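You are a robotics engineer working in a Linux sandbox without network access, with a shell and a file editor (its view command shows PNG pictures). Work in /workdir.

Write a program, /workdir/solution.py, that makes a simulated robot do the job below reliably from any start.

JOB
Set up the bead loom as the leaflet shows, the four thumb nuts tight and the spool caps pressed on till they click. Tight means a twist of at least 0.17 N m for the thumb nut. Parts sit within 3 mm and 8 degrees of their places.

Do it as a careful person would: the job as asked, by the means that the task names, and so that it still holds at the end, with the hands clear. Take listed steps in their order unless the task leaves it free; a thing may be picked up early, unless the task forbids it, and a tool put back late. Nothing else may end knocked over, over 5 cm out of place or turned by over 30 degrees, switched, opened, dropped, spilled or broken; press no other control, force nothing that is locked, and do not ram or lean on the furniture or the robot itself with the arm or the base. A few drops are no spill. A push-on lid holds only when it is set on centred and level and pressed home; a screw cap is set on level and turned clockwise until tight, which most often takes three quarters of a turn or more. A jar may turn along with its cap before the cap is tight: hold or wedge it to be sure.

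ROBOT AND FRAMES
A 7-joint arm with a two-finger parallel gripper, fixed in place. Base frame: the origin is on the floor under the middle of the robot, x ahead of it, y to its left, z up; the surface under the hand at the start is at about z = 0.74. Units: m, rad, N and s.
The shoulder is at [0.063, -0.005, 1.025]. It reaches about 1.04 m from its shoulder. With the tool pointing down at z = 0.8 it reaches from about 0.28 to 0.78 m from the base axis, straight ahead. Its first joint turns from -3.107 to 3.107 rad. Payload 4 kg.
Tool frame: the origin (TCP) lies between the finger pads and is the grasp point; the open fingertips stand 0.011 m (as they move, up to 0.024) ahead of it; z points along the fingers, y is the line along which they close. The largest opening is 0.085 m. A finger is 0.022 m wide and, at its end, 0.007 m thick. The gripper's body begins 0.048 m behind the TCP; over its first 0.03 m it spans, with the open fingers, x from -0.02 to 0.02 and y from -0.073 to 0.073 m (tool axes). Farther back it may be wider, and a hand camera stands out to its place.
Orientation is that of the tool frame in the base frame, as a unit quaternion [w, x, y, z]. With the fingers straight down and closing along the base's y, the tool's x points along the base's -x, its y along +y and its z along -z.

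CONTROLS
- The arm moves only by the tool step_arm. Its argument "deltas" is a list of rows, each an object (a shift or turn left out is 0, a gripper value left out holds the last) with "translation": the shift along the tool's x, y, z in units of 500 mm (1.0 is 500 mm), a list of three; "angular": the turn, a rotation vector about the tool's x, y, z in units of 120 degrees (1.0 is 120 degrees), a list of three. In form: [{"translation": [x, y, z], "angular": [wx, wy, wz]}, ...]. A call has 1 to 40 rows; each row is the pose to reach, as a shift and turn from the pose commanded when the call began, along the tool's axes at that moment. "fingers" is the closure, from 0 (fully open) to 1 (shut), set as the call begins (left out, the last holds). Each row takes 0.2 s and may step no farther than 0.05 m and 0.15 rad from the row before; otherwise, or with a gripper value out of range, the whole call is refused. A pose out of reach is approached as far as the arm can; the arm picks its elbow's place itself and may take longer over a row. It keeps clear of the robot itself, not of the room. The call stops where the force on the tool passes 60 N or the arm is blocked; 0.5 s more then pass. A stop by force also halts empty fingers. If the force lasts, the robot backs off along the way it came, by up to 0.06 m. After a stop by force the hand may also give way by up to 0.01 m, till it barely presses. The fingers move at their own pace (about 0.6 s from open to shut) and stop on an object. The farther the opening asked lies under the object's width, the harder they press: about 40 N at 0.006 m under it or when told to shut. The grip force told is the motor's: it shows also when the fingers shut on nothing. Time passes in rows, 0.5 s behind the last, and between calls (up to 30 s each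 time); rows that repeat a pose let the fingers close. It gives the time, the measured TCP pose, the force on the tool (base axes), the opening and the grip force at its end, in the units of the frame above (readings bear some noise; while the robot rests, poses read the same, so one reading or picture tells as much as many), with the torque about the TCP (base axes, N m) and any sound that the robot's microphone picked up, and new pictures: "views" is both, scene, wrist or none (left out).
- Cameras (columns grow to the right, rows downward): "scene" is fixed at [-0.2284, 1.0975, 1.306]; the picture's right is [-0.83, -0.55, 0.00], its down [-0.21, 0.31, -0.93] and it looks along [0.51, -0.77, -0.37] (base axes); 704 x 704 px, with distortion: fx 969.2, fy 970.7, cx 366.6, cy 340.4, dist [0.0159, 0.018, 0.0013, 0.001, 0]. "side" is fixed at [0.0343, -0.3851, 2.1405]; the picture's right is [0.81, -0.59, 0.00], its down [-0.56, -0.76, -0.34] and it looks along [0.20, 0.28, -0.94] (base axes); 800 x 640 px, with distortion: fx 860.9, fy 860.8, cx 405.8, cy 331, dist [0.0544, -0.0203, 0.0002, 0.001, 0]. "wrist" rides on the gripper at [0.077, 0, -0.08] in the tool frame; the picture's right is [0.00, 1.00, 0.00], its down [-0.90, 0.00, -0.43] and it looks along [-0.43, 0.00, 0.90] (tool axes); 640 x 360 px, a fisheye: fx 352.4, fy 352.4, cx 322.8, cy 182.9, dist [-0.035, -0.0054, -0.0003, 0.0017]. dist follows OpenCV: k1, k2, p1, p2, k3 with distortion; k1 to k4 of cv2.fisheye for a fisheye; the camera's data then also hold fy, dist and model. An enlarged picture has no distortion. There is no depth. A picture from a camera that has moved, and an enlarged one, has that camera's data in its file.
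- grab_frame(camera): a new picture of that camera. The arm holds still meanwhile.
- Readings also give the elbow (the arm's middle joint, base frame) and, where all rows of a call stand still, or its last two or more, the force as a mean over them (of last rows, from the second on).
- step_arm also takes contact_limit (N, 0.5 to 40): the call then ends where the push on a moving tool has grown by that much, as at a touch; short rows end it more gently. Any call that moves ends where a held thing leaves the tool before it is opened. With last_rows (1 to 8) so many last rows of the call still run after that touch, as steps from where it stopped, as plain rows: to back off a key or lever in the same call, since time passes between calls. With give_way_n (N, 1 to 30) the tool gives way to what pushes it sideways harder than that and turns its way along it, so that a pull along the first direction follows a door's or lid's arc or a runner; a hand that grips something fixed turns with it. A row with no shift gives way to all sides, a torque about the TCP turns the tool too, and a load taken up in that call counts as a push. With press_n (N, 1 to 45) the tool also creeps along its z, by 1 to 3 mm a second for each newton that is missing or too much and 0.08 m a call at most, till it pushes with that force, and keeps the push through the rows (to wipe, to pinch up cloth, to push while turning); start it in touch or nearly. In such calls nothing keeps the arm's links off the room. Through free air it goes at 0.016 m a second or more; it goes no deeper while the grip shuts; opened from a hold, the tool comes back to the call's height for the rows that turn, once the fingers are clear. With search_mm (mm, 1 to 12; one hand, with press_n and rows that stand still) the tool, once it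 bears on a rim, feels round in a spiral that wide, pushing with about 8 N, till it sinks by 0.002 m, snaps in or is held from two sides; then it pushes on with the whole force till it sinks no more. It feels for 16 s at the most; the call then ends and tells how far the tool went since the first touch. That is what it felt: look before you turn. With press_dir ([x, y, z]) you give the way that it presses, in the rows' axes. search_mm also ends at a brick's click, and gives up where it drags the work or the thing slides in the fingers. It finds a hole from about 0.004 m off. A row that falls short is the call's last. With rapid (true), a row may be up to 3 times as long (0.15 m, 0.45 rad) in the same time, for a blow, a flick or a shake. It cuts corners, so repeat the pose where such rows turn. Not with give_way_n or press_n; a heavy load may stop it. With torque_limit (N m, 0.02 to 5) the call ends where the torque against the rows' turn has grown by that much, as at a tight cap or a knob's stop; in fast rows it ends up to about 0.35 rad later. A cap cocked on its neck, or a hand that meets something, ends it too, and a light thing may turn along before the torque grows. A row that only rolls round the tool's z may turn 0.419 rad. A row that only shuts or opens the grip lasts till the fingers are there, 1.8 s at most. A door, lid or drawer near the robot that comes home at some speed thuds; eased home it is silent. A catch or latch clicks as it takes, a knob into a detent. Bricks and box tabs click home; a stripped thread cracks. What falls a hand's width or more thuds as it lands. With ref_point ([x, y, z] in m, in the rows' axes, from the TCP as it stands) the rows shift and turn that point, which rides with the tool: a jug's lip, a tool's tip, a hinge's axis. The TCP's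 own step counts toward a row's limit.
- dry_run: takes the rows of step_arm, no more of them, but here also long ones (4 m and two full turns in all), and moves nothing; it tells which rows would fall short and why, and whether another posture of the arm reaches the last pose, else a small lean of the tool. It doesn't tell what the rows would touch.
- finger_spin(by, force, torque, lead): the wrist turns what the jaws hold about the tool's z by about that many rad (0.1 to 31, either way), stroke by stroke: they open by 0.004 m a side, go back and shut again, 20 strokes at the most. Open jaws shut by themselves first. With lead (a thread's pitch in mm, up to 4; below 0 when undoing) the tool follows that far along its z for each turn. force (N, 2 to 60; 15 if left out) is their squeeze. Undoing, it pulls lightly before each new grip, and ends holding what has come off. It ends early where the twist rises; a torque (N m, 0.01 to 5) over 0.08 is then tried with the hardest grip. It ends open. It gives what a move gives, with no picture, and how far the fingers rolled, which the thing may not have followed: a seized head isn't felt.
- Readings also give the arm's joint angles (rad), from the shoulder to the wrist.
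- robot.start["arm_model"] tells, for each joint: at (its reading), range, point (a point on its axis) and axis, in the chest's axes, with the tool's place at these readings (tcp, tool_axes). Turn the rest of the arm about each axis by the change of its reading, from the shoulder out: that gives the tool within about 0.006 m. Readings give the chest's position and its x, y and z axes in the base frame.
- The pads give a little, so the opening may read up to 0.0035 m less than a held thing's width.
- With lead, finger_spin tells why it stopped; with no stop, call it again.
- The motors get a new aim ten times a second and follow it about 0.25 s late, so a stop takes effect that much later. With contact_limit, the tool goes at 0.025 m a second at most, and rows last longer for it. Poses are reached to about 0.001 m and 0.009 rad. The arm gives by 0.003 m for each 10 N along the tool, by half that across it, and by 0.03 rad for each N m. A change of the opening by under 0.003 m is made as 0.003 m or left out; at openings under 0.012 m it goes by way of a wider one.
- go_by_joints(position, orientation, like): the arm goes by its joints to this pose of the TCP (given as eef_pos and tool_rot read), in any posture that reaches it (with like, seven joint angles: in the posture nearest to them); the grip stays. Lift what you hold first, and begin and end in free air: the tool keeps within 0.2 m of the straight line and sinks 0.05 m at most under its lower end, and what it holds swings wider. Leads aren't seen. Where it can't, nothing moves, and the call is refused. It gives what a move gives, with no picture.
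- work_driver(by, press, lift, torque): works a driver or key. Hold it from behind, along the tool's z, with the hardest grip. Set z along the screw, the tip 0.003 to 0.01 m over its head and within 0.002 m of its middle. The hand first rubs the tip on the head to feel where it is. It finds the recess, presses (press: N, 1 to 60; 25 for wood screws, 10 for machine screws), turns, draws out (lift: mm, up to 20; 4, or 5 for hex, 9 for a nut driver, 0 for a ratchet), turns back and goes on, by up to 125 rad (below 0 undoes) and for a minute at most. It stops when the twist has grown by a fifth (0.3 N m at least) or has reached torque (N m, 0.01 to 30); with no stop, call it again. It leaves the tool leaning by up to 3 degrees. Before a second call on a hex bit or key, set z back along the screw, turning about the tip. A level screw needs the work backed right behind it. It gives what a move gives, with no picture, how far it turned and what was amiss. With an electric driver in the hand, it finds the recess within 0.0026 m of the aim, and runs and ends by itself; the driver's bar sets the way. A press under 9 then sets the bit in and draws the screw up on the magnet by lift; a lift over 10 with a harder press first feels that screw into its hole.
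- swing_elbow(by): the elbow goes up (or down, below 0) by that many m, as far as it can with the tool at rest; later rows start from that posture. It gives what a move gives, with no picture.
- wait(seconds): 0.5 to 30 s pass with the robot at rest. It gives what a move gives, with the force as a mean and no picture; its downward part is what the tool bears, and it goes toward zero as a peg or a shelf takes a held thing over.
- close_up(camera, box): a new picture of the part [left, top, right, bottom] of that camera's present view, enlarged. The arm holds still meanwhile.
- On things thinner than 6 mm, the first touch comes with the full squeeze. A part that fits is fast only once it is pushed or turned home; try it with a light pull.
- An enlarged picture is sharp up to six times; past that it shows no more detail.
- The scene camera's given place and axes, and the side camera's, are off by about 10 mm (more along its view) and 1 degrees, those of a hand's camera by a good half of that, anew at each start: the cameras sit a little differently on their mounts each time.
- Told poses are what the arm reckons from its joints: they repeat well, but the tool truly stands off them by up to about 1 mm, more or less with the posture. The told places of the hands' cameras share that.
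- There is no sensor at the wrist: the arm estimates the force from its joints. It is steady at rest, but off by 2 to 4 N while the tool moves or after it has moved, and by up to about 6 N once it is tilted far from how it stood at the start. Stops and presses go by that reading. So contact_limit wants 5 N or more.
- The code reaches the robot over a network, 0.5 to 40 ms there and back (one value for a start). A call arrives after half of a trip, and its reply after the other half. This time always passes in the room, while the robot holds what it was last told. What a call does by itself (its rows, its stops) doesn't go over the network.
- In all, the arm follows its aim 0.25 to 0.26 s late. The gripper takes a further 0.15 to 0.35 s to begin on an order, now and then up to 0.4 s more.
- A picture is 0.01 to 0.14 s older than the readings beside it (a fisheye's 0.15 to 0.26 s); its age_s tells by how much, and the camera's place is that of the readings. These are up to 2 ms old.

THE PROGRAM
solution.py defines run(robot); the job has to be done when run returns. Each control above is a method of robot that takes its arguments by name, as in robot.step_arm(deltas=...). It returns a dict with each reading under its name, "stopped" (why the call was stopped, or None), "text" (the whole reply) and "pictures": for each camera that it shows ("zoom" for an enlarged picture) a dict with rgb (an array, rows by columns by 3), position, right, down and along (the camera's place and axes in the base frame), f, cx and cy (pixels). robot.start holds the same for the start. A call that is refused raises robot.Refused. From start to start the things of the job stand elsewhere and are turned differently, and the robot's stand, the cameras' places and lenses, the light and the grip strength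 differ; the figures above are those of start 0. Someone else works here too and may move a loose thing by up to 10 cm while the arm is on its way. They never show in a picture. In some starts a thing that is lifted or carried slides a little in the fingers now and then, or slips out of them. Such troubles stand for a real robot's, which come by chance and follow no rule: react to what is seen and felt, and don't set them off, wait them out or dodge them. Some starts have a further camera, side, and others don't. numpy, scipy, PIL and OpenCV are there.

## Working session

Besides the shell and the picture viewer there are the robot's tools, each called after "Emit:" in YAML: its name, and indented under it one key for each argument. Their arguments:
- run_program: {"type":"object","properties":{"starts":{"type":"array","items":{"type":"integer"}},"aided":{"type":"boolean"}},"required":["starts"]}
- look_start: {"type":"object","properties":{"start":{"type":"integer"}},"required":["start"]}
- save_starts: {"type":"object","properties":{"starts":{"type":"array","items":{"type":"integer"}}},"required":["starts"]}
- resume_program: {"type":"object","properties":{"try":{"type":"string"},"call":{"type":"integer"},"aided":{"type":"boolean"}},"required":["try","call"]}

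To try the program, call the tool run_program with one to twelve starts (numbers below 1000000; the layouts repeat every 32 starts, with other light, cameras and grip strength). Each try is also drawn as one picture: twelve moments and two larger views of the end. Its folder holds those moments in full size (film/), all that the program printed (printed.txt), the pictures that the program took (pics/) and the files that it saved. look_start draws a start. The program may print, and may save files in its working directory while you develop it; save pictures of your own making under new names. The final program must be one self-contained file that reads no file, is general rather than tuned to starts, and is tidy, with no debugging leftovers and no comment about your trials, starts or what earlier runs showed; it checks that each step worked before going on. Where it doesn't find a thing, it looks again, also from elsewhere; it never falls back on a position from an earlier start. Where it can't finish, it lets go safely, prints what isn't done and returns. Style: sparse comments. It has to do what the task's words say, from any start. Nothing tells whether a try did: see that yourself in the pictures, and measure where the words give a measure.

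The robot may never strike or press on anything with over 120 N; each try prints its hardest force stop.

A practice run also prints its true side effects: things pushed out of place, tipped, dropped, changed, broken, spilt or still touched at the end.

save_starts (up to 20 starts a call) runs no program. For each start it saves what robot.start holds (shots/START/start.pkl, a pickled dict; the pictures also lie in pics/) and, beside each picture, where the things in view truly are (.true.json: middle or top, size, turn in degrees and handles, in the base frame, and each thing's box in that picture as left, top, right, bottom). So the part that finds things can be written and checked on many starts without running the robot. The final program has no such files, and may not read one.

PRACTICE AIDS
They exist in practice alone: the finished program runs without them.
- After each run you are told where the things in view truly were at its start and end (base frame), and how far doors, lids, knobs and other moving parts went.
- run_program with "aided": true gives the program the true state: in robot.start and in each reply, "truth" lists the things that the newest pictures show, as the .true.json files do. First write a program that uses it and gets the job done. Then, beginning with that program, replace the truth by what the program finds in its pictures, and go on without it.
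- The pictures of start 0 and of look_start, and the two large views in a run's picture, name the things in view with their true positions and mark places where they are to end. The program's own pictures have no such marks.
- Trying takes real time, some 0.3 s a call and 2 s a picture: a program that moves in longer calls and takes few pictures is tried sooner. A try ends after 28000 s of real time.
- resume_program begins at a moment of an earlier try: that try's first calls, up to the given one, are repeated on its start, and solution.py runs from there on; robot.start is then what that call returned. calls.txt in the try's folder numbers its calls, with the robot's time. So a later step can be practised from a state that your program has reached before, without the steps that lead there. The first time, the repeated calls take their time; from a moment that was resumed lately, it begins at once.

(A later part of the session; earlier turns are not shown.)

```bash
cd /workdir && cat src/40_arm.py src/50_space.py dev/trace.py
```

```text
# ---------------------------------------------------------------- the arm

ROW_SHIFT, ROW_TURN, ROW_ROLL = 0.046, 0.14, 0.4
FULL_OPENING = 0.085


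def pointing(yaw, pitch=0.0):
    """The tool points down, its camera toward yaw; a positive pitch lifts the camera."""
    return turn(EZ * yaw) @ np.diag([1.0, -1.0, -1.0]) @ turn(EY * pitch)


class Kinematics:
    def __init__(self, start):
        model = start['arm_model']
        chest = frame(start['chest position'], np.array(start['chest axes'], float).T)
        self.zero = np.array(model['at'], float)
        self.limits = np.array(model['range'], float) + [0.008, -0.008]
        self.points = apply(chest, model['point'])
        self.axes = unit(np.array(model['axis'], float) @ chest[:3, :3].T)
        self.home = tool_pose(start)
        self.shoulder = np.r_[self.points[0, :2], self.points[1, 2]]
        self.upper, self.fore = norm(self.points[3] - self.points[1]), norm(self.points[5] - self.points[3])
        self.hand = norm(self.home[:3, 3] - self.points[5])

    def forward(self, joints):
        rot, shift, points, axes = np.eye(3), np.zeros(3), [], []
        for point, axis, change in zip(self.points, self.axes, joints - self.zero):
            points.append(rot @ point + shift)
            axes.append(rot @ axis)
            rot = rot @ turn(axis * change)
            shift = points[-1] - rot @ point
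        return frame(shift, rot) @ self.home, np.array(points), np.array(axes)

    def follow(self, joints, goal, rounds=3):
        """The joints after the least change that brings the tool to the goal, and what is left to go."""
        for _ in range(rounds):
            pose, points, axes = self.forward(joints)
            left = np.r_[goal[:3, 3] - pose[:3, 3], 0.3 * cv2.Rodrigues(goal[:3, :3] @ pose[:3, :3].T)[0][:, 0]]
            if norm(left) < 3e-4:
                break
            jacobian = np.c_[np.cross(axes, pose[:3, 3] - points), 0.3 * axes].T
            for _ in range(2):
                change = jacobian.T @ np.linalg.solve(jacobian @ jacobian.T + 1e-4 * np.eye(6), left)
                free = (joints + change > self.limits[:, 0]) & (joints + change < self.limits[:, 1])
                if free.all():
                    break
                jacobian = jacobian * free
            joints = np.clip(joints + change / max(1, np.abs(change).max() / 0.3), *self.limits.T)
        return joints, norm(left)

    def trace(self, joints, poses):
        """The joints at the end of a path, or None where the arm can't follow it."""
        for pose in poses:
            joints, left = self.follow(joints, pose, 6)
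            if left > 2e-3:
                return None
        return joints

    def postures(self, poses):
        """Rough joints with the elbow straight up, and how far (rad) they stay from their ends."""
        x, z = poses[..., :3, 0], poses[..., :3, 2]
        wrist = poses[..., :3, 3] - self.hand * z - self.shoulder
        azimuth, level = np.arctan2(wrist[..., 1], wrist[..., 0]), norm(wrist[..., :2])
        cosine = (norm(wrist) ** 2 - self.upper ** 2 - self.fore ** 2) / (2 * self.upper * self.fore)
        bend = np.arccos(np.clip(cosine, -1, 1))
        rise = np.arctan2(wrist[..., 2], level) - np.arctan2(self.upper * np.sin(bend), self.fore + self.upper * np.cos(bend))
        out = np.stack([np.cos(azimuth), np.sin(azimuth), 0 * azimuth], -1)
        fore = out * np.cos(rise)[..., None] + EZ * np.sin(rise)[..., None]
        left = np.cross(EZ, out)
        under = np.cross(left, fore)
        roll = np.arctan2((z * left).sum(-1), (z * under).sum(-1))
        flex = np.arccos(np.clip((z * fore).sum(-1), -1, 1))
        flipped = np.abs(roll) > 2.0
        roll, flex = np.where(flipped, wrap(roll + np.pi), roll), np.where(flipped, -flex, flex)
        hinge = left * np.cos(roll)[..., None] - under * np.sin(roll)[..., None]
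        spin = np.arctan2((x * hinge).sum(-1), (x * np.cross(z, hinge)).sum(-1))
        joints = np.stack([azimuth, np.pi / 2 - rise - bend, 0 * bend, bend, -roll, flex, spin], -1)
        room = np.minimum(joints - self.limits[:, 0], self.limits[:, 1] - joints) - 0.03
        room[..., 3] = np.minimum(3 * (self.limits[3, 1] - bend), 0.6 * (bend - 0.3))
        return joints, np.minimum(room.min(-1), 5 * (level - 0.17))

    def coordinates(self, pose):
        """Radius, azimuth, height, lean (two) and yaw: paths straight in these suit the arm."""
        off = pose[:2, 3] - self.shoulder[:2]
        azimuth = np.arctan2(off[1], off[0])
        rot = turn(-EZ * azimuth) @ pose[:3, :3]
        lean = swing(-EZ, rot[:, 2])
        x = lean.T @ rot[:, 0]
        return np.array([norm(off), azimuth, pose[2, 3], *turn_of(lean)[:2], np.arctan2(x[1], x[0])])

    def pose_at(self, coordinates):
        radius, azimuth, z, lean_x, lean_y, yaw = coordinates
        about = turn(EZ * azimuth)
        return frame(about[:, 0] * radius + [*self.shoulder[:2], z], about @ turn([lean_x, lean_y, 0]) @ pointing(yaw))

    def rows_between(self, a, b, share=1.0):
        sweep = np.abs(b - a)
        turning = abs(b[1] + b[5] - a[1] - a[5])
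        count = max(1, int(max(norm([sweep[0], sweep[2], sweep[1] * min(a[0], b[0])]) / ROW_SHIFT, turning / ROW_TURN) / share))
        while True:
            poses = [self.pose_at(a + (b - a) * k / count) for k in range(count + 1)]
            steps = np.array([twist_between(u, v) for u, v in zip(poses, poses[1:])])
            excess = max(norm(steps[:, :3]).max() / ROW_SHIFT, norm(steps[:, 3:]).max() / ROW_TURN) / share
            if excess <= 1:
                return poses[1:]
            count = int(np.ceil(count * excess))


def tool_pose(reading):
    w, x, y, z = reading['tool_rot']
    return frame(reading['eef_pos'], Rotation.from_quat([x, y, z, w]).as_matrix())


def yaw_of(pose):
    return np.arctan2(pose[1, 0], pose[0, 0])


def row_of(shift, rot):
    return dict(translation=(np.asarray(shift) / 0.5).tolist(), angular=(np.asarray(rot) / (120 * DEG)).tolist())


def closure(opening):
    return float(np.clip(1 - opening / FULL_OPENING, 0, 1))


def straight(start, goal, step=ROW_SHIFT):
    twist = twist_between(start, goal)
    count = max(1, int(np.ceil(max(norm(twist[:3]) / step, norm(twist[3:]) / ROW_TURN))))
    return [nudged(start, twist * k / count) for k in range(1, count + 1)]


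class Arm:
    """Moves the tool and takes pictures. eye is the camera's true pose in the tool frame."""

    def __init__(self, robot):
        self.robot = robot
        self.reading = robot.start
        self.kinematics = Kinematics(robot.start)
        self.aim = self.tool
        self.lens = robot.start['pictures']['wrist']
        self.mounts = [inv(self.tool) @ told_camera(self.lens)]
        self.fix = np.eye(4)
        self.still, self.clicks = True, 0

    @property
    def tool(self):
        return tool_pose(self.reading)

    @property
    def joints(self):
        return np.array(self.reading['joint angles'], float)

    @property
    def opening(self):
        return self.reading['opening']

    @property
    def force(self):
        return np.array(self.reading['contact_force'], float)

    @property
    def eye(self):
        mean = np.mean(self.mounts, 0)
        u, _, v = np.linalg.svd(mean[:3, :3])
        return frame(mean[:3, 3], u @ v) @ self.fix

    def call(self, name, **arguments):
        self.reading = getattr(self.robot, name)(**arguments)
        self.aim, self.still = self.tool, False
        self.clicks += 'click' in self.reading['text']
        return self.reading

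    def follow(self, poses, settle=0, **options):
        """Runs the tool through the poses. True if it got to the last one."""
        poses = list(poses) + [poses[-1]] * settle
        while poses:
            back = inv(self.aim)
            steps = [back @ pose for pose in poses[:40]]
            count = next((k for k, s in enumerate(steps) if np.trace(s[:3, :3]) < -0.7 or norm(s[:3, 3]) > 0.48), len(steps))
            reply = self.call('step_arm', deltas=[row_of(s[:3, 3], turn_of(s[:3, :3])) for s in steps[:count]], **options)
            left = twist_between(self.tool, poses[count - 1])
            if reply['stopped'] or norm(left[:3]) > 5 * MM or norm(left[3:]) > 0.035 or 'out of reach' in reply['text']:
                return False
            self.aim, poses = poses[count - 1], poses[count:]
        self.still = settle > 1
        return True

    def line(self, goal, step=ROW_SHIFT, settle=0, **options):
        return self.follow(straight(self.aim, goal, step), settle, **options)

    def roll(self, by, sink=0.0, **options):
        """Rolls the tool quickly about its axis, clockwise as it looks. Tells how far it got."""
        count, start = int(abs(by) / ROW_ROLL) + 1, self.tool
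        shares = np.arange(1, count + 1) / count
        self.call('step_arm', deltas=[row_of(share * sink * EZ, share * by * EZ) for share in shares], **options)
        return by / 2 + wrap(yaw_of(inv(start) @ self.tool) - by / 2)

    def ends(self, goal):
        """The coordinates of here and of the goal, such that the last joint stays within its range between them."""
        ends = [self.kinematics.coordinates(pose) for pose in (self.aim, goal)]
        for end, spin in zip(ends, (self.joints[6], self.kinematics.postures(goal)[0][6])):
            end[5] = spin + wrap(end[5] - spin)
        return ends

    def rest(self):
        if not self.still:
            self.follow([self.aim], 2)
        self.aim = self.tool

    def place_exactly(self, goal, within=0.3 * MM):
        for _ in range(3):
            self.rest()
            left = twist_between(self.tool, goal)
            if norm(left[:3]) < within and norm(left[3:]) < 0.007:
                return
            self.line(goal, 0.02, settle=2)

    def set_opening(self, opening):
        self.follow([self.aim], 2, fingers=closure(opening))

    def pixels_of(self, points, tool=None):
        """Where points fall in the hand camera's fisheye picture."""
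        local = apply(inv((self.tool if tool is None else tool) @ self.eye), points)
        theta = np.arctan2(norm(local[..., :2]), local[..., 2])
        bent = theta * (1 + sum(k * theta ** (2 * n + 2) for n, k in enumerate(self.lens['dist'][:4])))
        return unit(local[..., :2]) * (self.lens['f'] * bent)[..., None] + [self.lens['cx'], self.lens['cy']]

    def look(self, points, load=()):
        """An enlarged picture that holds the points, as far as they are in view."""
        self.rest()
        size = np.array(self.lens['rgb'].shape[1::-1])
        pixels = np.clip(self.pixels_of(points), 0, size)
        half = np.minimum(np.maximum(np.ptp(pixels, axis=0) / 2, 45), size / 2)
        middle = np.clip((pixels.min(0) + pixels.max(0)) / 2, half, size - half)
        box = np.clip(np.r_[middle - half, middle + half], 0, np.tile(size, 2))
        return self.close_up(box.round().tolist(), load)

    def close_up(self, box, load=()):
        picture = self.robot.close_up(camera='wrist', box=box)['pictures']['zoom']
        view = View(picture, self)
        view.hand, view.load = hand_shape(self.opening), list(load)
        if len(self.mounts) < 16:
            self.mounts.append(inv(self.tool) @ view.told)
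        return view

    def viewpoint(self, target, distance, yaw, slant):
        """The tool pose from which the camera, on the yaw side, sees the target that far off the vertical."""
        sight = self.eye[:3, :3] @ unit(np.array([0, -0.12, 1.0]))
        rot = pointing(yaw, np.arctan2(-sight[0], sight[2]) - slant)
        return frame(target - rot @ (sight * distance + self.eye[:3, 3]), rot)


# ---------------------------------------------------------------- room for the hand

LEVELS = np.r_[0:14, 14:60:2, 60:124:4, 124:340:12] * MM


def hand_points(opening):
    """Points of the hand and wrist in the tool frame, each with the room that it needs."""
    gap, tip = opening / 2 / MM, finger_tip(opening) / MM
    knuckle = 64 + 0.24 * gap
    halves = [((-11, -5.5, 0, 5.5, 11), (gap, gap + 7), tip - np.array([0, 5, 11, 18, 26]), [1.2]),
              ((-7.5, 0, 7.5), [gap + 13.5], tip - np.array([6, 12, 20, 30]), [1.2]),
              ((-14, 0, 14), (gap + 6, gap + 19), (tip - 37, tip - 48), [3]),
              ((-14, 0, 14), (gap + 26, gap + 33), (tip - 42, tip - 55), [3]),
              ((-19, 19), (6, gap / 2 + 11, gap + 16), (tip - 42, tip - 55), [3]),
              ((-11, 11), (knuckle - 14, knuckle), (tip - 60, tip - 75, -72, -94), [5]),
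              ((-20, 20), (7, 24, 42), (-48, -65, -82, -100), [6]),
              ((69.5, 81.5, 93.5), [12], (-86, -101, -116), [7]),
              ((40, 55), [10], (-110, -125), [8]),
              ((-54, -38), (5, 16), (-83, -101, -119), [7]),
              ((55, 76), (11, 28, 44), (-141, -165), [9])]
    points = np.array([point for half in halves for point in itertools.product(*half)], float)
    rings = [(r * np.cos(a), r * np.sin(a), z, 12) for a in np.arange(8) * np.pi / 4
             for r, z in zip([37] * 6 + [50] * 2, (-102, -125, -150, -180, -215, -250, -285, -330))]
    return np.vstack([points, points * [1, -1, 1, 1], rings]) * MM


class Space:
    """For each height, how far each cell lies from the nearest thing that stands higher."""

    def __init__(self, scene, without=None):
        heights = np.maximum(scene.floor, scene.clutter)
        for shape, pose in scene.solids(without=without):
            for hull in shape.hulls:
                points = apply(pose, hull)
                stamp(heights, points, points[:, 2].max() - TABLE)
        if scene.leaflet is not None:
            board, normal = apply(scene.leaflet, LEAFLET_SHAPE.hulls[0]), scene.leaflet[:3, 0]
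            cells = np.moveaxis(np.indices(CELLS), 0, -1) * CELL + CORNER
            slope = ((cells - scene.leaflet[:2, 3]) @ normal[:2] + 4 * MM) / -normal[2]
            top = board[:, 2].max() - TABLE + 10 * MM
            stamp(heights, np.vstack([board, board + 0.15 * normal]), np.minimum(slope + 2 * MM, top))
        self.gaps = np.zeros((len(LEVELS), *CELLS), np.uint8)
        for gaps, level in zip(self.gaps, LEVELS):
            free = (heights <= level + 0.2 * MM).astype(np.uint8)
            gaps[:] = np.minimum(cv2.distanceTransform(free, cv2.DIST_L2, 5), 63) * 4

    def gap(self, points):
        level = np.searchsorted(LEVELS, points[..., 2] - TABLE, 'right') - 1
        return self.gaps[(level.clip(0), *cells_of(points))] * (level >= 0) * (CELL / 4)

    def room(self, tools, points, under=0.0):
        """For each tool pose, the least room to spare beside the points, were they that much lower."""
        places = points[:, :3] @ tools[:, :3, :3].swapaxes(1, 2) + tools[:, None, :3, 3]
        places[..., 2] -= points[:, 3] + np.reshape(under, (-1, 1))
        return (self.gap(places) - points[:, 3]).min(1)


# ---- dev tracing (not in the final file)
import pickle, time, os, sys, traceback
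LOG = open('log.txt', 'w')
class Proxy:
    def __init__(s, robot): s._r = robot; s.n = 0; s.start = robot.start; s.Refused = robot.Refused; s.t = 0; s.truth = None
    def __getattr__(s, name):
        f = getattr(s._r, name)
        def call(**k):
            s.n += 1; r = f(**k); s.t = r.get('t', s.t); s.truth = r.get('truth', s.truth)
            if name not in ('close_up', 'dry_run'):
                extra = [l for l in r['text'].split('\n') if not l.startswith(('t:', 'eef_pos', 'tool_rot', 'contact_force', 'wrist_torque', 'opening', 'finger_force', 'joint', 'elbow', 'chest', 'mean', 'truth'))]
                if extra and any(extra): log('   !', name, ' | '.join(extra)[:260], 'F', r.get('contact_force'), 'w', r.get('opening'))
            return r
        return call
P = None
def f3(v): return '(' + ' '.join('%.1f' % x for x in np.ravel(v)) + ')'
def log(*a): print('%d %.0f' % (P.n, P.t), *a, file=LOG, flush=True)
def delta(a, b, axes=np.eye(3)):
    t = twist_between(a, b); return f3(axes.T @ t[:3] * 1e3) + f3(axes.T @ t[3:] / DEG)
def overlay(name, shape, pose, views, others=()):
    ims = []
    for v in views[:3]:
        im = v.rgb[..., ::-1].copy(); m = match_edges(v, shape, pose, .5 * MM, others)
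        if m is not None:
            for p, c, o in zip(m['pixels'], m['clear'], m['offsets']):
                cv2.circle(im, tuple(p.round().astype(int).tolist()), 1, (0, 255, 0) if c > .5 and abs(o) < max(.35 * MM, m['pixel']) else (0, 0, 255), -1)
        ims.append(cv2.resize(im, (480, 480), interpolation=cv2.INTER_AREA))
    if ims: cv2.imwrite('o%04d_%s.jpg' % (P.n, name), np.hstack(ims))
LAST = []
def wrap_method(cls, name, after, before=lambda *a, **k: None):
    if not hasattr(cls, name): return
    f = getattr(cls, name)
    def g(*a, **k):
        b = before(*a, **k)
        try: r = f(*a, **k)
        except Exception as e:
            if not getattr(e, 'logged', 0): log('XX', name, repr(e)); e.logged = 1
            raise
        after(b, r, *a, **k); return r
    setattr(cls, name, g)
def tilt(p): return round(np.arccos(np.clip(p[2, 2], -1, 1)) / DEG)
def keep_view(b, r, *a, **k): LAST.append(r); del LAST[:-4]
wrap_method(Arm, 'close_up', keep_view)
def a_inspect(b, r, job, thing):
    S = job.scene; extra = ''
    if S.on_bed(thing.place):
        off = inv(S.bed) @ thing.pose; seat = min(HANDLING[thing.kind].seats, key=lambda s: norm(s[:3, 3] - off[:3, 3]))
        extra = 'SEAT %s %s' % (f3((off - seat)[:3, 3] * 1e3), job.sits_in(thing, seat))
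    log('inspect', thing.kind.name, f3(thing.place * 1e3), 'tilt', tilt(thing.pose), 'moved', f3((thing.place - b[:3, 3]) * 1e3), 'sup %.2f' % thing.support, extra)
    overlay('inspect', thing.shape, thing.pose, LAST[-2:], S.solids(thing.place, thing))
wrap_method(Job, 'inspect', a_inspect, lambda job, thing: thing.pose.copy())
wrap_method(Job, 'jiggle', lambda b, r, job, p, rad: log('jiggle', rad, 'sank %.1f' % ((b - job.arm.tool[2, 3]) * 1e3), job.arm.force), lambda job, *a: job.arm.tool[2, 3])
wrap_method(Job, 'set_down', lambda b, r, job: log('set down', f3(job.scene.loose[-1].place * 1e3), 'tilt', tilt(job.scene.loose[-1].pose), 'lean %.0f' % (lean_of(job.arm.tool) / DEG)))
wrap_method(Arm, 'roll', lambda b, r, arm, by, *a, **k: by > 0 and log('roll %.2f of %.2f' % (r, by), 'z %.1f' % (arm.tool[2, 3] * 1e3), 'q', f3(arm.joints[[1, 2, 6]]), 'F', arm.force, 'T', arm.reading['wrist_torque'][2], arm.reading['finger_force']))
wrap_method(Scene, 'confirm', lambda b, r, s, kind, *a: r and log('confirm', kind.name, 'sup %.2f col %.2f' % (r.support, r.colours / r.shape.radius ** 2)))
def a_pick(b, r, job, thing, g):
    log('pick', r, 'lean %.0f' % (lean_of(g.pose @ g.hold) / DEG), 'down' if g.down is not None else 'fit', 'w %.1f/%.1f' % (job.arm.opening * 1e3, g.width * 1e3), 'F', job.arm.reading['finger_force'], 'q3 %.2f' % job.arm.joints[2])
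    if not r: overlay('pick', thing.shape, g.pose, LAST[-1:])
wrap_method(Job, 'pick', a_pick)
def a_held(b, r, job):
    log('held', delta(b, job.held.pose), 'sup %.2f' % job.held.support); overlay('held', job.held.shape, LAST[-1].tool @ job.held.pose, LAST[-1:])
wrap_method(Job, 'see_held', a_held, lambda job: job.held.pose.copy())
def a_bed(b, r, job, views):
    o = job.scene.solids()[:-1]
    log('bed', delta(b, job.scene.bed), 'sup %.2f' % edge_support(BED_SHAPE, job.scene.bed, views, o)[0]); overlay('bed', BED_SHAPE, job.scene.bed, views, o)
wrap_method(Job, 'track_bed', a_bed, lambda job, views: job.scene.bed.copy())
def a_slide(b, r, job, target, *a):
    log('slide', r, 'off', delta(job.scene.bed @ target @ inv(job.held.pose), job.arm.tool, job.arm.tool[:3, :3]), 'F', f3(job.arm.force - b))
wrap_method(Job, 'slide_home', a_slide, lambda job, *a: job.arm.force)
def a_survey(b, r, job, *a):
    log('survey n', len(job.scene.loose), 'fix', delta(np.eye(4), job.arm.fix), 'bed', f3(job.scene.bed[:3, 3] * 1e3)); checkpoint(job)
wrap_method(Job, 'survey', a_survey)
def checkpoint(job):
    s = job.scene; a = job.arm
    d = dict(scene={k: v for k, v in s.__dict__.items() if k not in ('evidence', 'loose', 'fitted', 'mats')}, loose=[(t.kind.name, t.pose) for t in s.loose], sups=[t.support for t in s.loose],
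             fitted=[(k.name, p) for k, p in s.fitted], arm={k: v for k, v in a.__dict__.items() if k not in ('robot', 'reading', 'kinematics')}, kin=a.kinematics.__dict__,
             held=job.held and (job.held.kind.name, job.held.pose, job.held.width))
    import zlib
    open('state%04d.pkl' % P.n, 'wb').write(zlib.compress(pickle.dumps(d), 1))
wrap_method(Job, 'advance', lambda b, r, job, kind: (log('-- done', kind.name, len(job.scene.fitted)), checkpoint(job)))
def restore(robot, path):
    import zlib
    d = pickle.loads(zlib.decompress(open(path, 'rb').read())); K = {k.name: k for k in KINDS}
    kin = Kinematics.__new__(Kinematics); kin.__dict__ = d['kin']
    arm = Arm.__new__(Arm); arm.__dict__ = dict(d['arm'], robot=robot, reading=robot.start, kinematics=kin)
    old = Arm.__init__, Arm.__new__
    Arm.__init__ = lambda self, robot: self.__dict__.update(arm.__dict__); job = Job(robot); Arm.__init__ = old[0]
    s = Scene.__new__(Scene); s.__dict__ = dict(d['scene'], evidence=evidence_table(), mats=[], loose=[Thing(K[n], p) for n, p in d['loose']], fitted=[(K[n], p) for n, p in d['fitted']])
    for t, v in zip(s.loose, d.get('sups', [])): t.support = v
    job.scene = s; job.held = d['held'] and Held(K[d['held'][0]], *d['held'][1:]); job.calibrated = True; job.arm.clicks = 0
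    return job
real_run = run
def run(robot):
    global P
    P = Proxy(robot); t0 = time.process_time()
    try: experiment(P)
    except Exception: log(traceback.format_exc()); print(traceback.format_exc()[-400:])
    log('cpu %.0f' % (time.process_time() - t0))
def experiment(robot): real_run(robot)
```

Emit:
run_program:
  starts: [2,28,0,4]
  aided: true

```text
start 2: the program ran to its end; ended at 228 s after 155 calls; force stops 0; side effects: none; picture: runs/022_start2/film.png
truly, at the start (base frame, m): loom bed middle [0.509, -0.057, 0.791], turned 138.0 degrees; loom cheek middle [0.571, 0.271, 0.779], turned -72.0 degrees; loom cheek middle [0.615, 0.285, 0.779], turned 90.0 degrees; loom cheek middle [0.337, 0.248, 0.77], turned -91.0 degrees; loom cheek middle [0.737, 0.232, 0.77], turned 118.0 degrees; warp roller middle [0.533, 0.198, 0.76], turned -69.0 degrees; spring bridge middle [0.615, -0.385, 0.757], turned -180.0 degrees; black thread spool middle [0.454, -0.483, 0.765], turned 39.0 degrees; teal seed bead tin middle [0.372, 0.355, 0.756], turned -27.0 degrees; warp roller middle [0.443, 0.24, 0.76], turned -180.0 degrees; spring bridge middle [0.561, -0.385, 0.757], turned -180.0 degrees; white thread spool middle [0.639, -0.515, 0.753], turned -178.0 degrees; red seed bead tin middle [0.384, 0.285, 0.76], turned 90.0 degrees; thumb nut middle [0.505, -0.421, 0.757], turned -30.0 degrees; thumb nut middle [0.504, -0.357, 0.757], turned 90.0 degrees; thumb nut middle [0.452, -0.387, 0.757], turned 21.0 degrees
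truly, at the end (base frame, m): loom bed middle [0.509, -0.057, 0.791], turned 138.0 degrees; loom cheek middle [0.45, 0.064, 0.789], turned 138.0 degrees; loom cheek middle [0.569, -0.177, 0.789], turned -42.0 degrees; loom cheek middle [0.382, -0.01, 0.789], turned 138.0 degrees; loom cheek middle [0.737, 0.232, 0.77], turned 118.0 degrees; warp roller middle [0.532, 0.2, 0.76], turned -69.0 degrees; spring bridge middle [0.615, -0.385, 0.757], turned -180.0 degrees; black thread spool middle [0.454, -0.483, 0.765], turned 39.0 degrees; teal seed bead tin middle [0.372, 0.355, 0.756], turned -27.0 degrees; warp roller middle [0.443, 0.24, 0.76], turned -180.0 degrees; spring bridge middle [0.561, -0.385, 0.757], turned -180.0 degrees; white thread spool middle [0.639, -0.515, 0.753], turned -178.0 degrees; red seed bead tin middle [0.384, 0.285, 0.76], turned 90.0 degrees; thumb nut middle [0.505, -0.421, 0.757], turned -30.0 degrees; thumb nut middle [0.504, -0.357, 0.757], turned 90.0 degrees; thumb nut middle [0.452, -0.387, 0.757], turned 21.0 degrees
(seats)
    ~~~~~~~~~~~~~^^^^^^^
  File "solution.py", line 1902, in fit_held
    return self.inspect(self.let_go())
           ~~~~~~~~~~~~^^^^^^^^^^^^^^^
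  File "solution.py", line 2060, in g
    try: r = f(*a, **k)
             ~^^^^^^^^^
  File "solution.py", line 1762, in inspect
    raise Trouble(f'the {thing.kind.name} is not where it was')
<run_path>.Trouble: the cheek is not where it was

start 28: the program ran to its end; ended at 1443 s after 968 calls; force stops 0; side effects: none; picture: runs/022_start28/film.png
truly, at the start (base frame, m): loom bed middle [0.433, 0.035, 0.791], turned 178.0 degrees; loom cheek middle [0.374, 0.445, 0.779], turned -7.0 degrees; loom cheek middle [0.595, 0.185, 0.77], turned 36.0 degrees; loom cheek middle [0.52, 0.398, 0.779], turned 131.0 degrees; loom cheek middle [0.635, 0.277, 0.77], turned -172.0 degrees; warp roller middle [0.447, 0.353, 0.76], turned -179.0 degrees; spring bridge middle [0.583, -0.338, 0.757], turned 37.0 degrees; black thread spool middle [0.305, -0.321, 0.765], turned 169.0 degrees; teal seed bead tin middle [0.289, 0.291, 0.757], turned -30.0 degrees; warp roller middle [0.393, 0.352, 0.76], turned -179.0 degrees; spring bridge middle [0.511, -0.285, 0.757], turned -180.0 degrees; white thread spool middle [0.348, -0.197, 0.765], turned -179.0 degrees; red seed bead tin middle [0.374, 0.242, 0.757], turned -95.0 degrees; thumb nut middle [0.499, -0.13, 0.748], turned 75.0 degrees; thumb nut middle [0.472, -0.245, 0.757], turned -162.0 degrees; thumb nut middle [0.454, -0.312, 0.757], turned 90.0 degrees
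truly, at the end (base frame, m): loom bed middle [0.433, 0.039, 0.791], turned 177.0 degrees; loom cheek middle [0.56, 0.083, 0.789], turned -3.0 degrees; loom cheek middle [0.555, -0.017, 0.789], turned -2.0 degrees; loom cheek middle [0.306, -0.005, 0.789], turned 178.0 degrees; loom cheek middle [0.31, 0.095, 0.789], turned 178.0 degrees; warp roller middle [0.296, 0.045, 0.807], turned 177.0 degrees; spring bridge middle [0.548, 0.033, 0.827], turned 178.0 degrees; black thread spool middle [0.467, -0.005, 0.78], turned -141.0 degrees; teal seed bead tin middle [0.289, 0.291, 0.757], turned -30.0 degrees; warp roller middle [0.569, 0.032, 0.807], turned 177.0 degrees; spring bridge middle [0.318, 0.045, 0.827], turned -2.0 degrees; white thread spool middle [0.395, -0.002, 0.78], turned -145.0 degrees; red seed bead tin middle [0.374, 0.242, 0.757], turned -95.0 degrees; thumb nut middle [0.55, 0.083, 0.839], turned 161.0 degrees; thumb nut middle [0.32, 0.094, 0.839], turned -115.0 degrees; thumb nut middle [0.545, -0.017, 0.839], turned -169.0 degrees
)
    ~~~~~~~~~~~~~^^^^^^^
  File "solution.py", line 1902, in fit_held
    return self.inspect(self.let_go())
           ~~~~~~~~~~~~^^^^^^^^^^^^^^^
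  File "solution.py", line 2060, in g
    try: r = f(*a, **k)
             ~^^^^^^^^^
  File "solution.py", line 1762, in inspect
    raise Trouble(f'the {thing.kind.name} is not where it was')
<run_path>.Trouble: the white spool is not where it was

start 0: the program ran to its end; ended at 1497 s after 966 calls; force stops 0; side effects: none; picture: runs/022_start0/film.png
truly, at the start (base frame, m): loom bed middle [0.518, -0.02, 0.791], turned 75.0 degrees; loom cheek middle [0.643, 0.345, 0.748], turned -93.0 degrees; loom cheek middle [0.565, 0.335, 0.779], turned 90.0 degrees; loom cheek middle [0.548, 0.438, 0.749], turned 163.0 degrees; loom cheek middle [0.57, 0.214, 0.779], turned -51.0 degrees; warp roller middle [0.447, 0.29, 0.76], turned -180.0 degrees; spring bridge middle [0.565, -0.335, 0.757], turned -180.0 degrees; black thread spool middle [0.37, -0.403, 0.765], turned -62.0 degrees; teal seed bead tin middle [0.323, 0.194, 0.76], turned 142.0 degrees; warp roller middle [0.393, 0.29, 0.76], turned -180.0 degrees; spring bridge middle [0.511, -0.335, 0.757], turned -180.0 degrees; white thread spool middle [0.314, -0.476, 0.753], turned 178.0 degrees; red seed bead tin middle [0.321, 0.383, 0.76], turned -150.0 degrees; thumb nut middle [0.44, -0.274, 0.757], turned -18.0 degrees; thumb nut middle [0.492, -0.247, 0.757], turned -89.0 degrees; thumb nut middle [0.454, -0.362, 0.757], turned 90.0 degrees
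truly, at the end (base frame, m): loom bed middle [0.519, -0.019, 0.791], turned 74.0 degrees; loom cheek middle [0.534, -0.152, 0.789], turned -106.0 degrees; loom cheek middle [0.504, 0.115, 0.789], turned 74.0 degrees; loom cheek middle [0.6, 0.089, 0.789], turned 74.0 degrees; loom cheek middle [0.437, -0.125, 0.789], turned -106.0 degrees; warp roller middle [0.556, 0.114, 0.807], turned 75.0 degrees; spring bridge middle [0.55, 0.092, 0.827], turned -105.0 degrees; black thread spool middle [0.469, -0.042, 0.78], turned 17.0 degrees; teal seed bead tin middle [0.323, 0.194, 0.76], turned 142.0 degrees; warp roller middle [0.482, -0.15, 0.807], turned 75.0 degrees; spring bridge middle [0.488, -0.129, 0.827], turned -106.0 degrees; white thread spool middle [0.488, 0.027, 0.78], turned -149.0 degrees; red seed bead tin middle [0.321, 0.383, 0.76], turned -150.0 degrees; thumb nut middle [0.598, 0.079, 0.839], turned 18.0 degrees; thumb nut middle [0.536, -0.143, 0.839], turned -118.0 degrees; thumb nut middle [0.501, 0.105, 0.839], turned 136.0 degrees
)
    ~~~~~~~~~~~~~^^^^^^^
  File "solution.py", line 1902, in fit_held
    return self.inspect(self.let_go())
           ~~~~~~~~~~~~^^^^^^^^^^^^^^^
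  File "solution.py", line 2060, in g
    try: r = f(*a, **k)
             ~^^^^^^^^^
  File "solution.py", line 1762, in inspect
    raise Trouble(f'the {thing.kind.name} is not where it was')
<run_path>.Trouble: the white spool is not where it was

start 4: the program ran to its end; ended at 124 s after 83 calls; force stops 0; side effects: none; picture: runs/022_start4/film.png
truly, at the start (base frame, m): loom bed middle [0.64, 0.08, 0.791], turned -90.0 degrees; loom cheek middle [0.568, 0.482, 0.779], turned 175.0 degrees; loom cheek middle [0.758, 0.246, 0.77], turned 37.0 degrees; loom cheek middle [0.653, 0.487, 0.779], turned 7.0 degrees; loom cheek middle [0.842, 0.353, 0.77], turned -160.0 degrees; warp roller middle [0.525, 0.258, 0.751], turned 87.0 degrees; spring bridge middle [0.715, -0.235, 0.757], turned 180.0 degrees; black thread spool middle [0.422, -0.3, 0.753], turned -92.0 degrees; teal seed bead tin middle [0.484, 0.345, 0.76], turned 90.0 degrees; warp roller middle [0.543, 0.39, 0.76], turned 180.0 degrees; spring bridge middle [0.606, -0.252, 0.757], turned 99.0 degrees; white thread spool middle [0.463, -0.197, 0.765], turned -54.0 degrees; red seed bead tin middle [0.47, 0.449, 0.76], turned 68.0 degrees; thumb nut middle [0.587, -0.113, 0.751], turned -66.0 degrees; thumb nut middle [0.555, -0.191, 0.757], turned -72.0 degrees; thumb nut middle [0.666, -0.115, 0.751], turned 38.0 degrees
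truly, at the end (base frame, m): loom bed middle [0.64, 0.08, 0.791], turned -90.0 degrees; loom cheek middle [0.69, -0.045, 0.789], turned -90.0 degrees; loom cheek middle [0.758, 0.246, 0.77], turned 37.0 degrees; loom cheek middle [0.653, 0.487, 0.779], turned 7.0 degrees; loom cheek middle [0.842, 0.353, 0.77], turned -160.0 degrees; warp roller middle [0.525, 0.258, 0.751], turned 87.0 degrees; spring bridge middle [0.715, -0.235, 0.757], turned 180.0 degrees; black thread spool middle [0.422, -0.3, 0.753], turned -92.0 degrees; teal seed bead tin middle [0.484, 0.345, 0.76], turned 90.0 degrees; warp roller middle [0.543, 0.39, 0.76], turned 180.0 degrees; spring bridge middle [0.606, -0.252, 0.757], turned 99.0 degrees; white thread spool middle [0.463, -0.197, 0.765], turned -54.0 degrees; red seed bead tin middle [0.47, 0.449, 0.76], turned 68.0 degrees; thumb nut middle [0.587, -0.113, 0.751], turned -66.0 degrees; thumb nut middle [0.555, -0.191, 0.757], turned -72.0 degrees; thumb nut middle [0.666, -0.115, 0.751], turned 38.0 degrees
(seats)
    ~~~~~~~~~~~~~^^^^^^^
  File "solution.py", line 1902, in fit_held
    return self.inspect(self.let_go())
           ~~~~~~~~~~~~^^^^^^^^^^^^^^^
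  File "solution.py", line 2060, in g
    try: r = f(*a, **k)
             ~^^^^^^^^^
  File "solution.py", line 1762, in inspect
    raise Trouble(f'the {thing.kind.name} is not where it was')
<run_path>.Trouble: the cheek is not where it was
```

```bash
cd /workdir; cat runs/022_start2/log.txt | cut -c1-200 | head -60; echo; cat runs/022_start4/log.txt | cut -c1-200 | head -30; ls runs/022_start4
```

```text
42 40    ! swing_elbow out of reach, approached as far as the arm can: row 1 F [0.2, 0.7, -0.9] w 0.0851
46 44    ! swing_elbow out of reach, approached as far as the arm can: row 1 F [1.2, 1.1, 0.3] w 0.0851
58 56 survey n 18 fix (-1.3 0.0 1.7)(-0.1 -0.2 0.1) bed (508.7 -57.1 740.3)
59 88    ! swing_elbow out of reach, approached as far as the arm can: row 1 F [0.7, 1.0, -0.1] w 0.0851
63 92 inspect cheek (614.6 284.3 780.4) tilt 1 moved (0.2 -0.5 2.0) sup 0.64 
69 101 pick True lean 1 fit w 15.8/16.0 F 31.9 q3 -0.08
74 107 held (0.4 -0.0 0.2)(-0.1 -0.8 0.0) sup 0.73
74 107 bed (0.3 0.5 -0.0)(0.0 0.0 -0.0) sup 0.80
81 120    ! step_arm stopped in row 24: the force on the tool changed by as much as was asked; the commanded pose now lies on the row's line, as far along as the tool got F [1.5, -0.2, -0.9] w 0.0158
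83 121 held (-0.6 0.0 0.5)(-0.2 -0.6 0.1) sup 0.75
84 126 jiggle 0.0012 sank 2.1 [ 0.8  0.  -0.8]
88 129 held (-0.5 -0.0 0.1)(-0.0 -1.2 -0.0) sup 0.76
88 129 slide True off (0.2 -0.6 -0.7)(-0.3 -1.5 -0.2) F (-0.7 -2.0 7.8)
94 137 confirm cheek sup 0.77 col -0.03
94 137 bed (0.0 0.0 -0.1)(-0.0 -0.0 0.1) sup 0.79
94 137 inspect cheek (569.0 -177.0 788.6) tilt 1 moved (0.4 -0.5 -1.2) sup 0.77 SEAT (-0.0 -0.1 -0.6) True
94 137 -- done cheek 0
94 137 -- done cheek 1
98 145 inspect cheek (337.0 247.8 769.9) tilt 0 moved (0.9 -0.1 0.3) sup 0.80 
104 154 pick True lean 0 fit w 15.8/16.0 F 36.6 q3 -0.27
109 160 held (-0.2 0.0 0.4)(-0.2 0.3 -0.1) sup 0.81
109 160 bed (0.0 0.0 -0.2)(0.0 0.0 -0.0) sup 0.79
118 174 held (-0.6 -0.1 0.5)(0.0 -0.2 0.0) sup 0.84
118 174 slide True off (-1.1 -0.0 1.3)(0.3 -0.1 -0.2) F (0.6 1.0 5.6)
124 182 confirm cheek sup 0.79 col 0.04
124 182 bed (0.2 0.3 0.3)(-0.0 -0.0 0.1) sup 0.78
124 182 inspect cheek (382.3 -10.1 788.8) tilt 0 moved (0.2 -0.8 0.9) sup 0.79 SEAT (0.5 0.3 -0.7) True
124 182 -- done cheek 1
124 182 -- done cheek 2
128 188 inspect cheek (570.7 271.1 778.4) tilt 0 moved (0.3 0.6 0.0) sup 0.81 
134 199 pick True lean 0 fit w 15.8/16.0 F 37.1 q3 -0.40
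140 206 held (-0.4 0.0 -0.0)(-0.3 0.3 0.0) sup 0.80
140 206 bed (-0.2 -0.3 0.4)(-0.0 0.0 -0.2) sup 0.81
149 220 held (-0.3 -0.0 0.2)(-0.1 0.4 0.0) sup 0.83
149 220 slide True off (-0.3 -0.6 1.3)(0.1 0.7 -0.1) F (-0.1 0.0 3.1)
155 228 XX inspect Trouble('the cheek is not where it was')
155 228 Traceback (most recent call last):
  File "solution.py", line 2121, in run
    try: experiment(P)
         ~~~~~~~~~~^^^
  File "solution.py", line 2124, in experiment
    def experiment(robot): real_run(robot)
                           ~~~~~~~~^^^^^^^
  File "solution.py", line 2023, in run
    Job(robot).work()
    ~~~~~~~~~~~~~~~^^
  File "solution.py", line 2012, in work
    self.advance(self.next_kind())
    ~~~~~~~~~~~~^^^^^^^^^^^^^^^^^^
  File "solution.py", line 2060, in g
    try: r = f(*a, **k)
             ~^^^^^^^^^
  File "solution.py", line 2002, in advance
    self.fit_held(seats)
    ~~~~~~~~~~~~~^^^^^^^
  File "solution.py", line 1902, in fit_held
    return self.inspect(self.let_go())
           ~~~~~~~~~~~~^^^^^^^^^^^^^^^
  File "solution.py", line 2060, in g
    try: r = f(*a, **k)

39 36    ! swing_elbow out of reach, approached as far as the arm can: row 1 F [-0.7, -0.2, 0.0] w 0.0851
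43 41    ! swing_elbow out of reach, approached as far as the arm can: row 1 F [1.0, -0.2, -0.6] w 0.0851
55 53 survey n 18 fix (-1.8 8.5 9.4)(-0.2 -0.0 0.1) bed (639.5 80.6 739.9)
59 88 inspect cheek (568.0 482.0 778.7) tilt 0 moved (0.5 -0.6 0.5) sup 0.63 
65 99 pick True lean 0 fit w 16.0/16.0 F 21.7 q3 -0.04
71 106 held (-0.2 -0.1 0.6)(0.1 -0.3 -0.0) sup 0.84
71 106 bed (0.2 -0.5 0.2)(0.0 0.0 0.0) sup 0.84
77 116 held (-0.6 -0.1 0.3)(0.0 -0.3 0.1) sup 0.84
77 116 slide True off (-0.6 0.4 1.4)(0.1 -0.2 -0.0) F (-2.4 0.1 6.0)
83 124 XX inspect Trouble('the cheek is not where it was')
83 124 Traceback (most recent call last):
  File "solution.py", line 2121, in run
    try: experiment(P)
         ~~~~~~~~~~^^^
  File "solution.py", line 2124, in experiment
    def experiment(robot): real_run(robot)
                           ~~~~~~~~^^^^^^^
  File "solution.py", line 2023, in run
    Job(robot).work()
    ~~~~~~~~~~~~~~~^^
  File "solution.py", line 2012, in work
    self.advance(self.next_kind())
    ~~~~~~~~~~~~^^^^^^^^^^^^^^^^^^
  File "solution.py", line 2060, in g
    try: r = f(*a, **k)
             ~^^^^^^^^^
  File "solution.py", line 2002, in advance
    self.fit_held(seats)
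    ~~~~~~~~~~~~~^^^^^^^
  File "solution.py", line 1902, in fit_held
calls.txt
film
film.png
log.txt
o0059_inspect.jpg
o0071_bed.jpg
o0071_held.jpg
o0077_held.jpg
pics
printed.txt
solution.py
state0055.pkl
```

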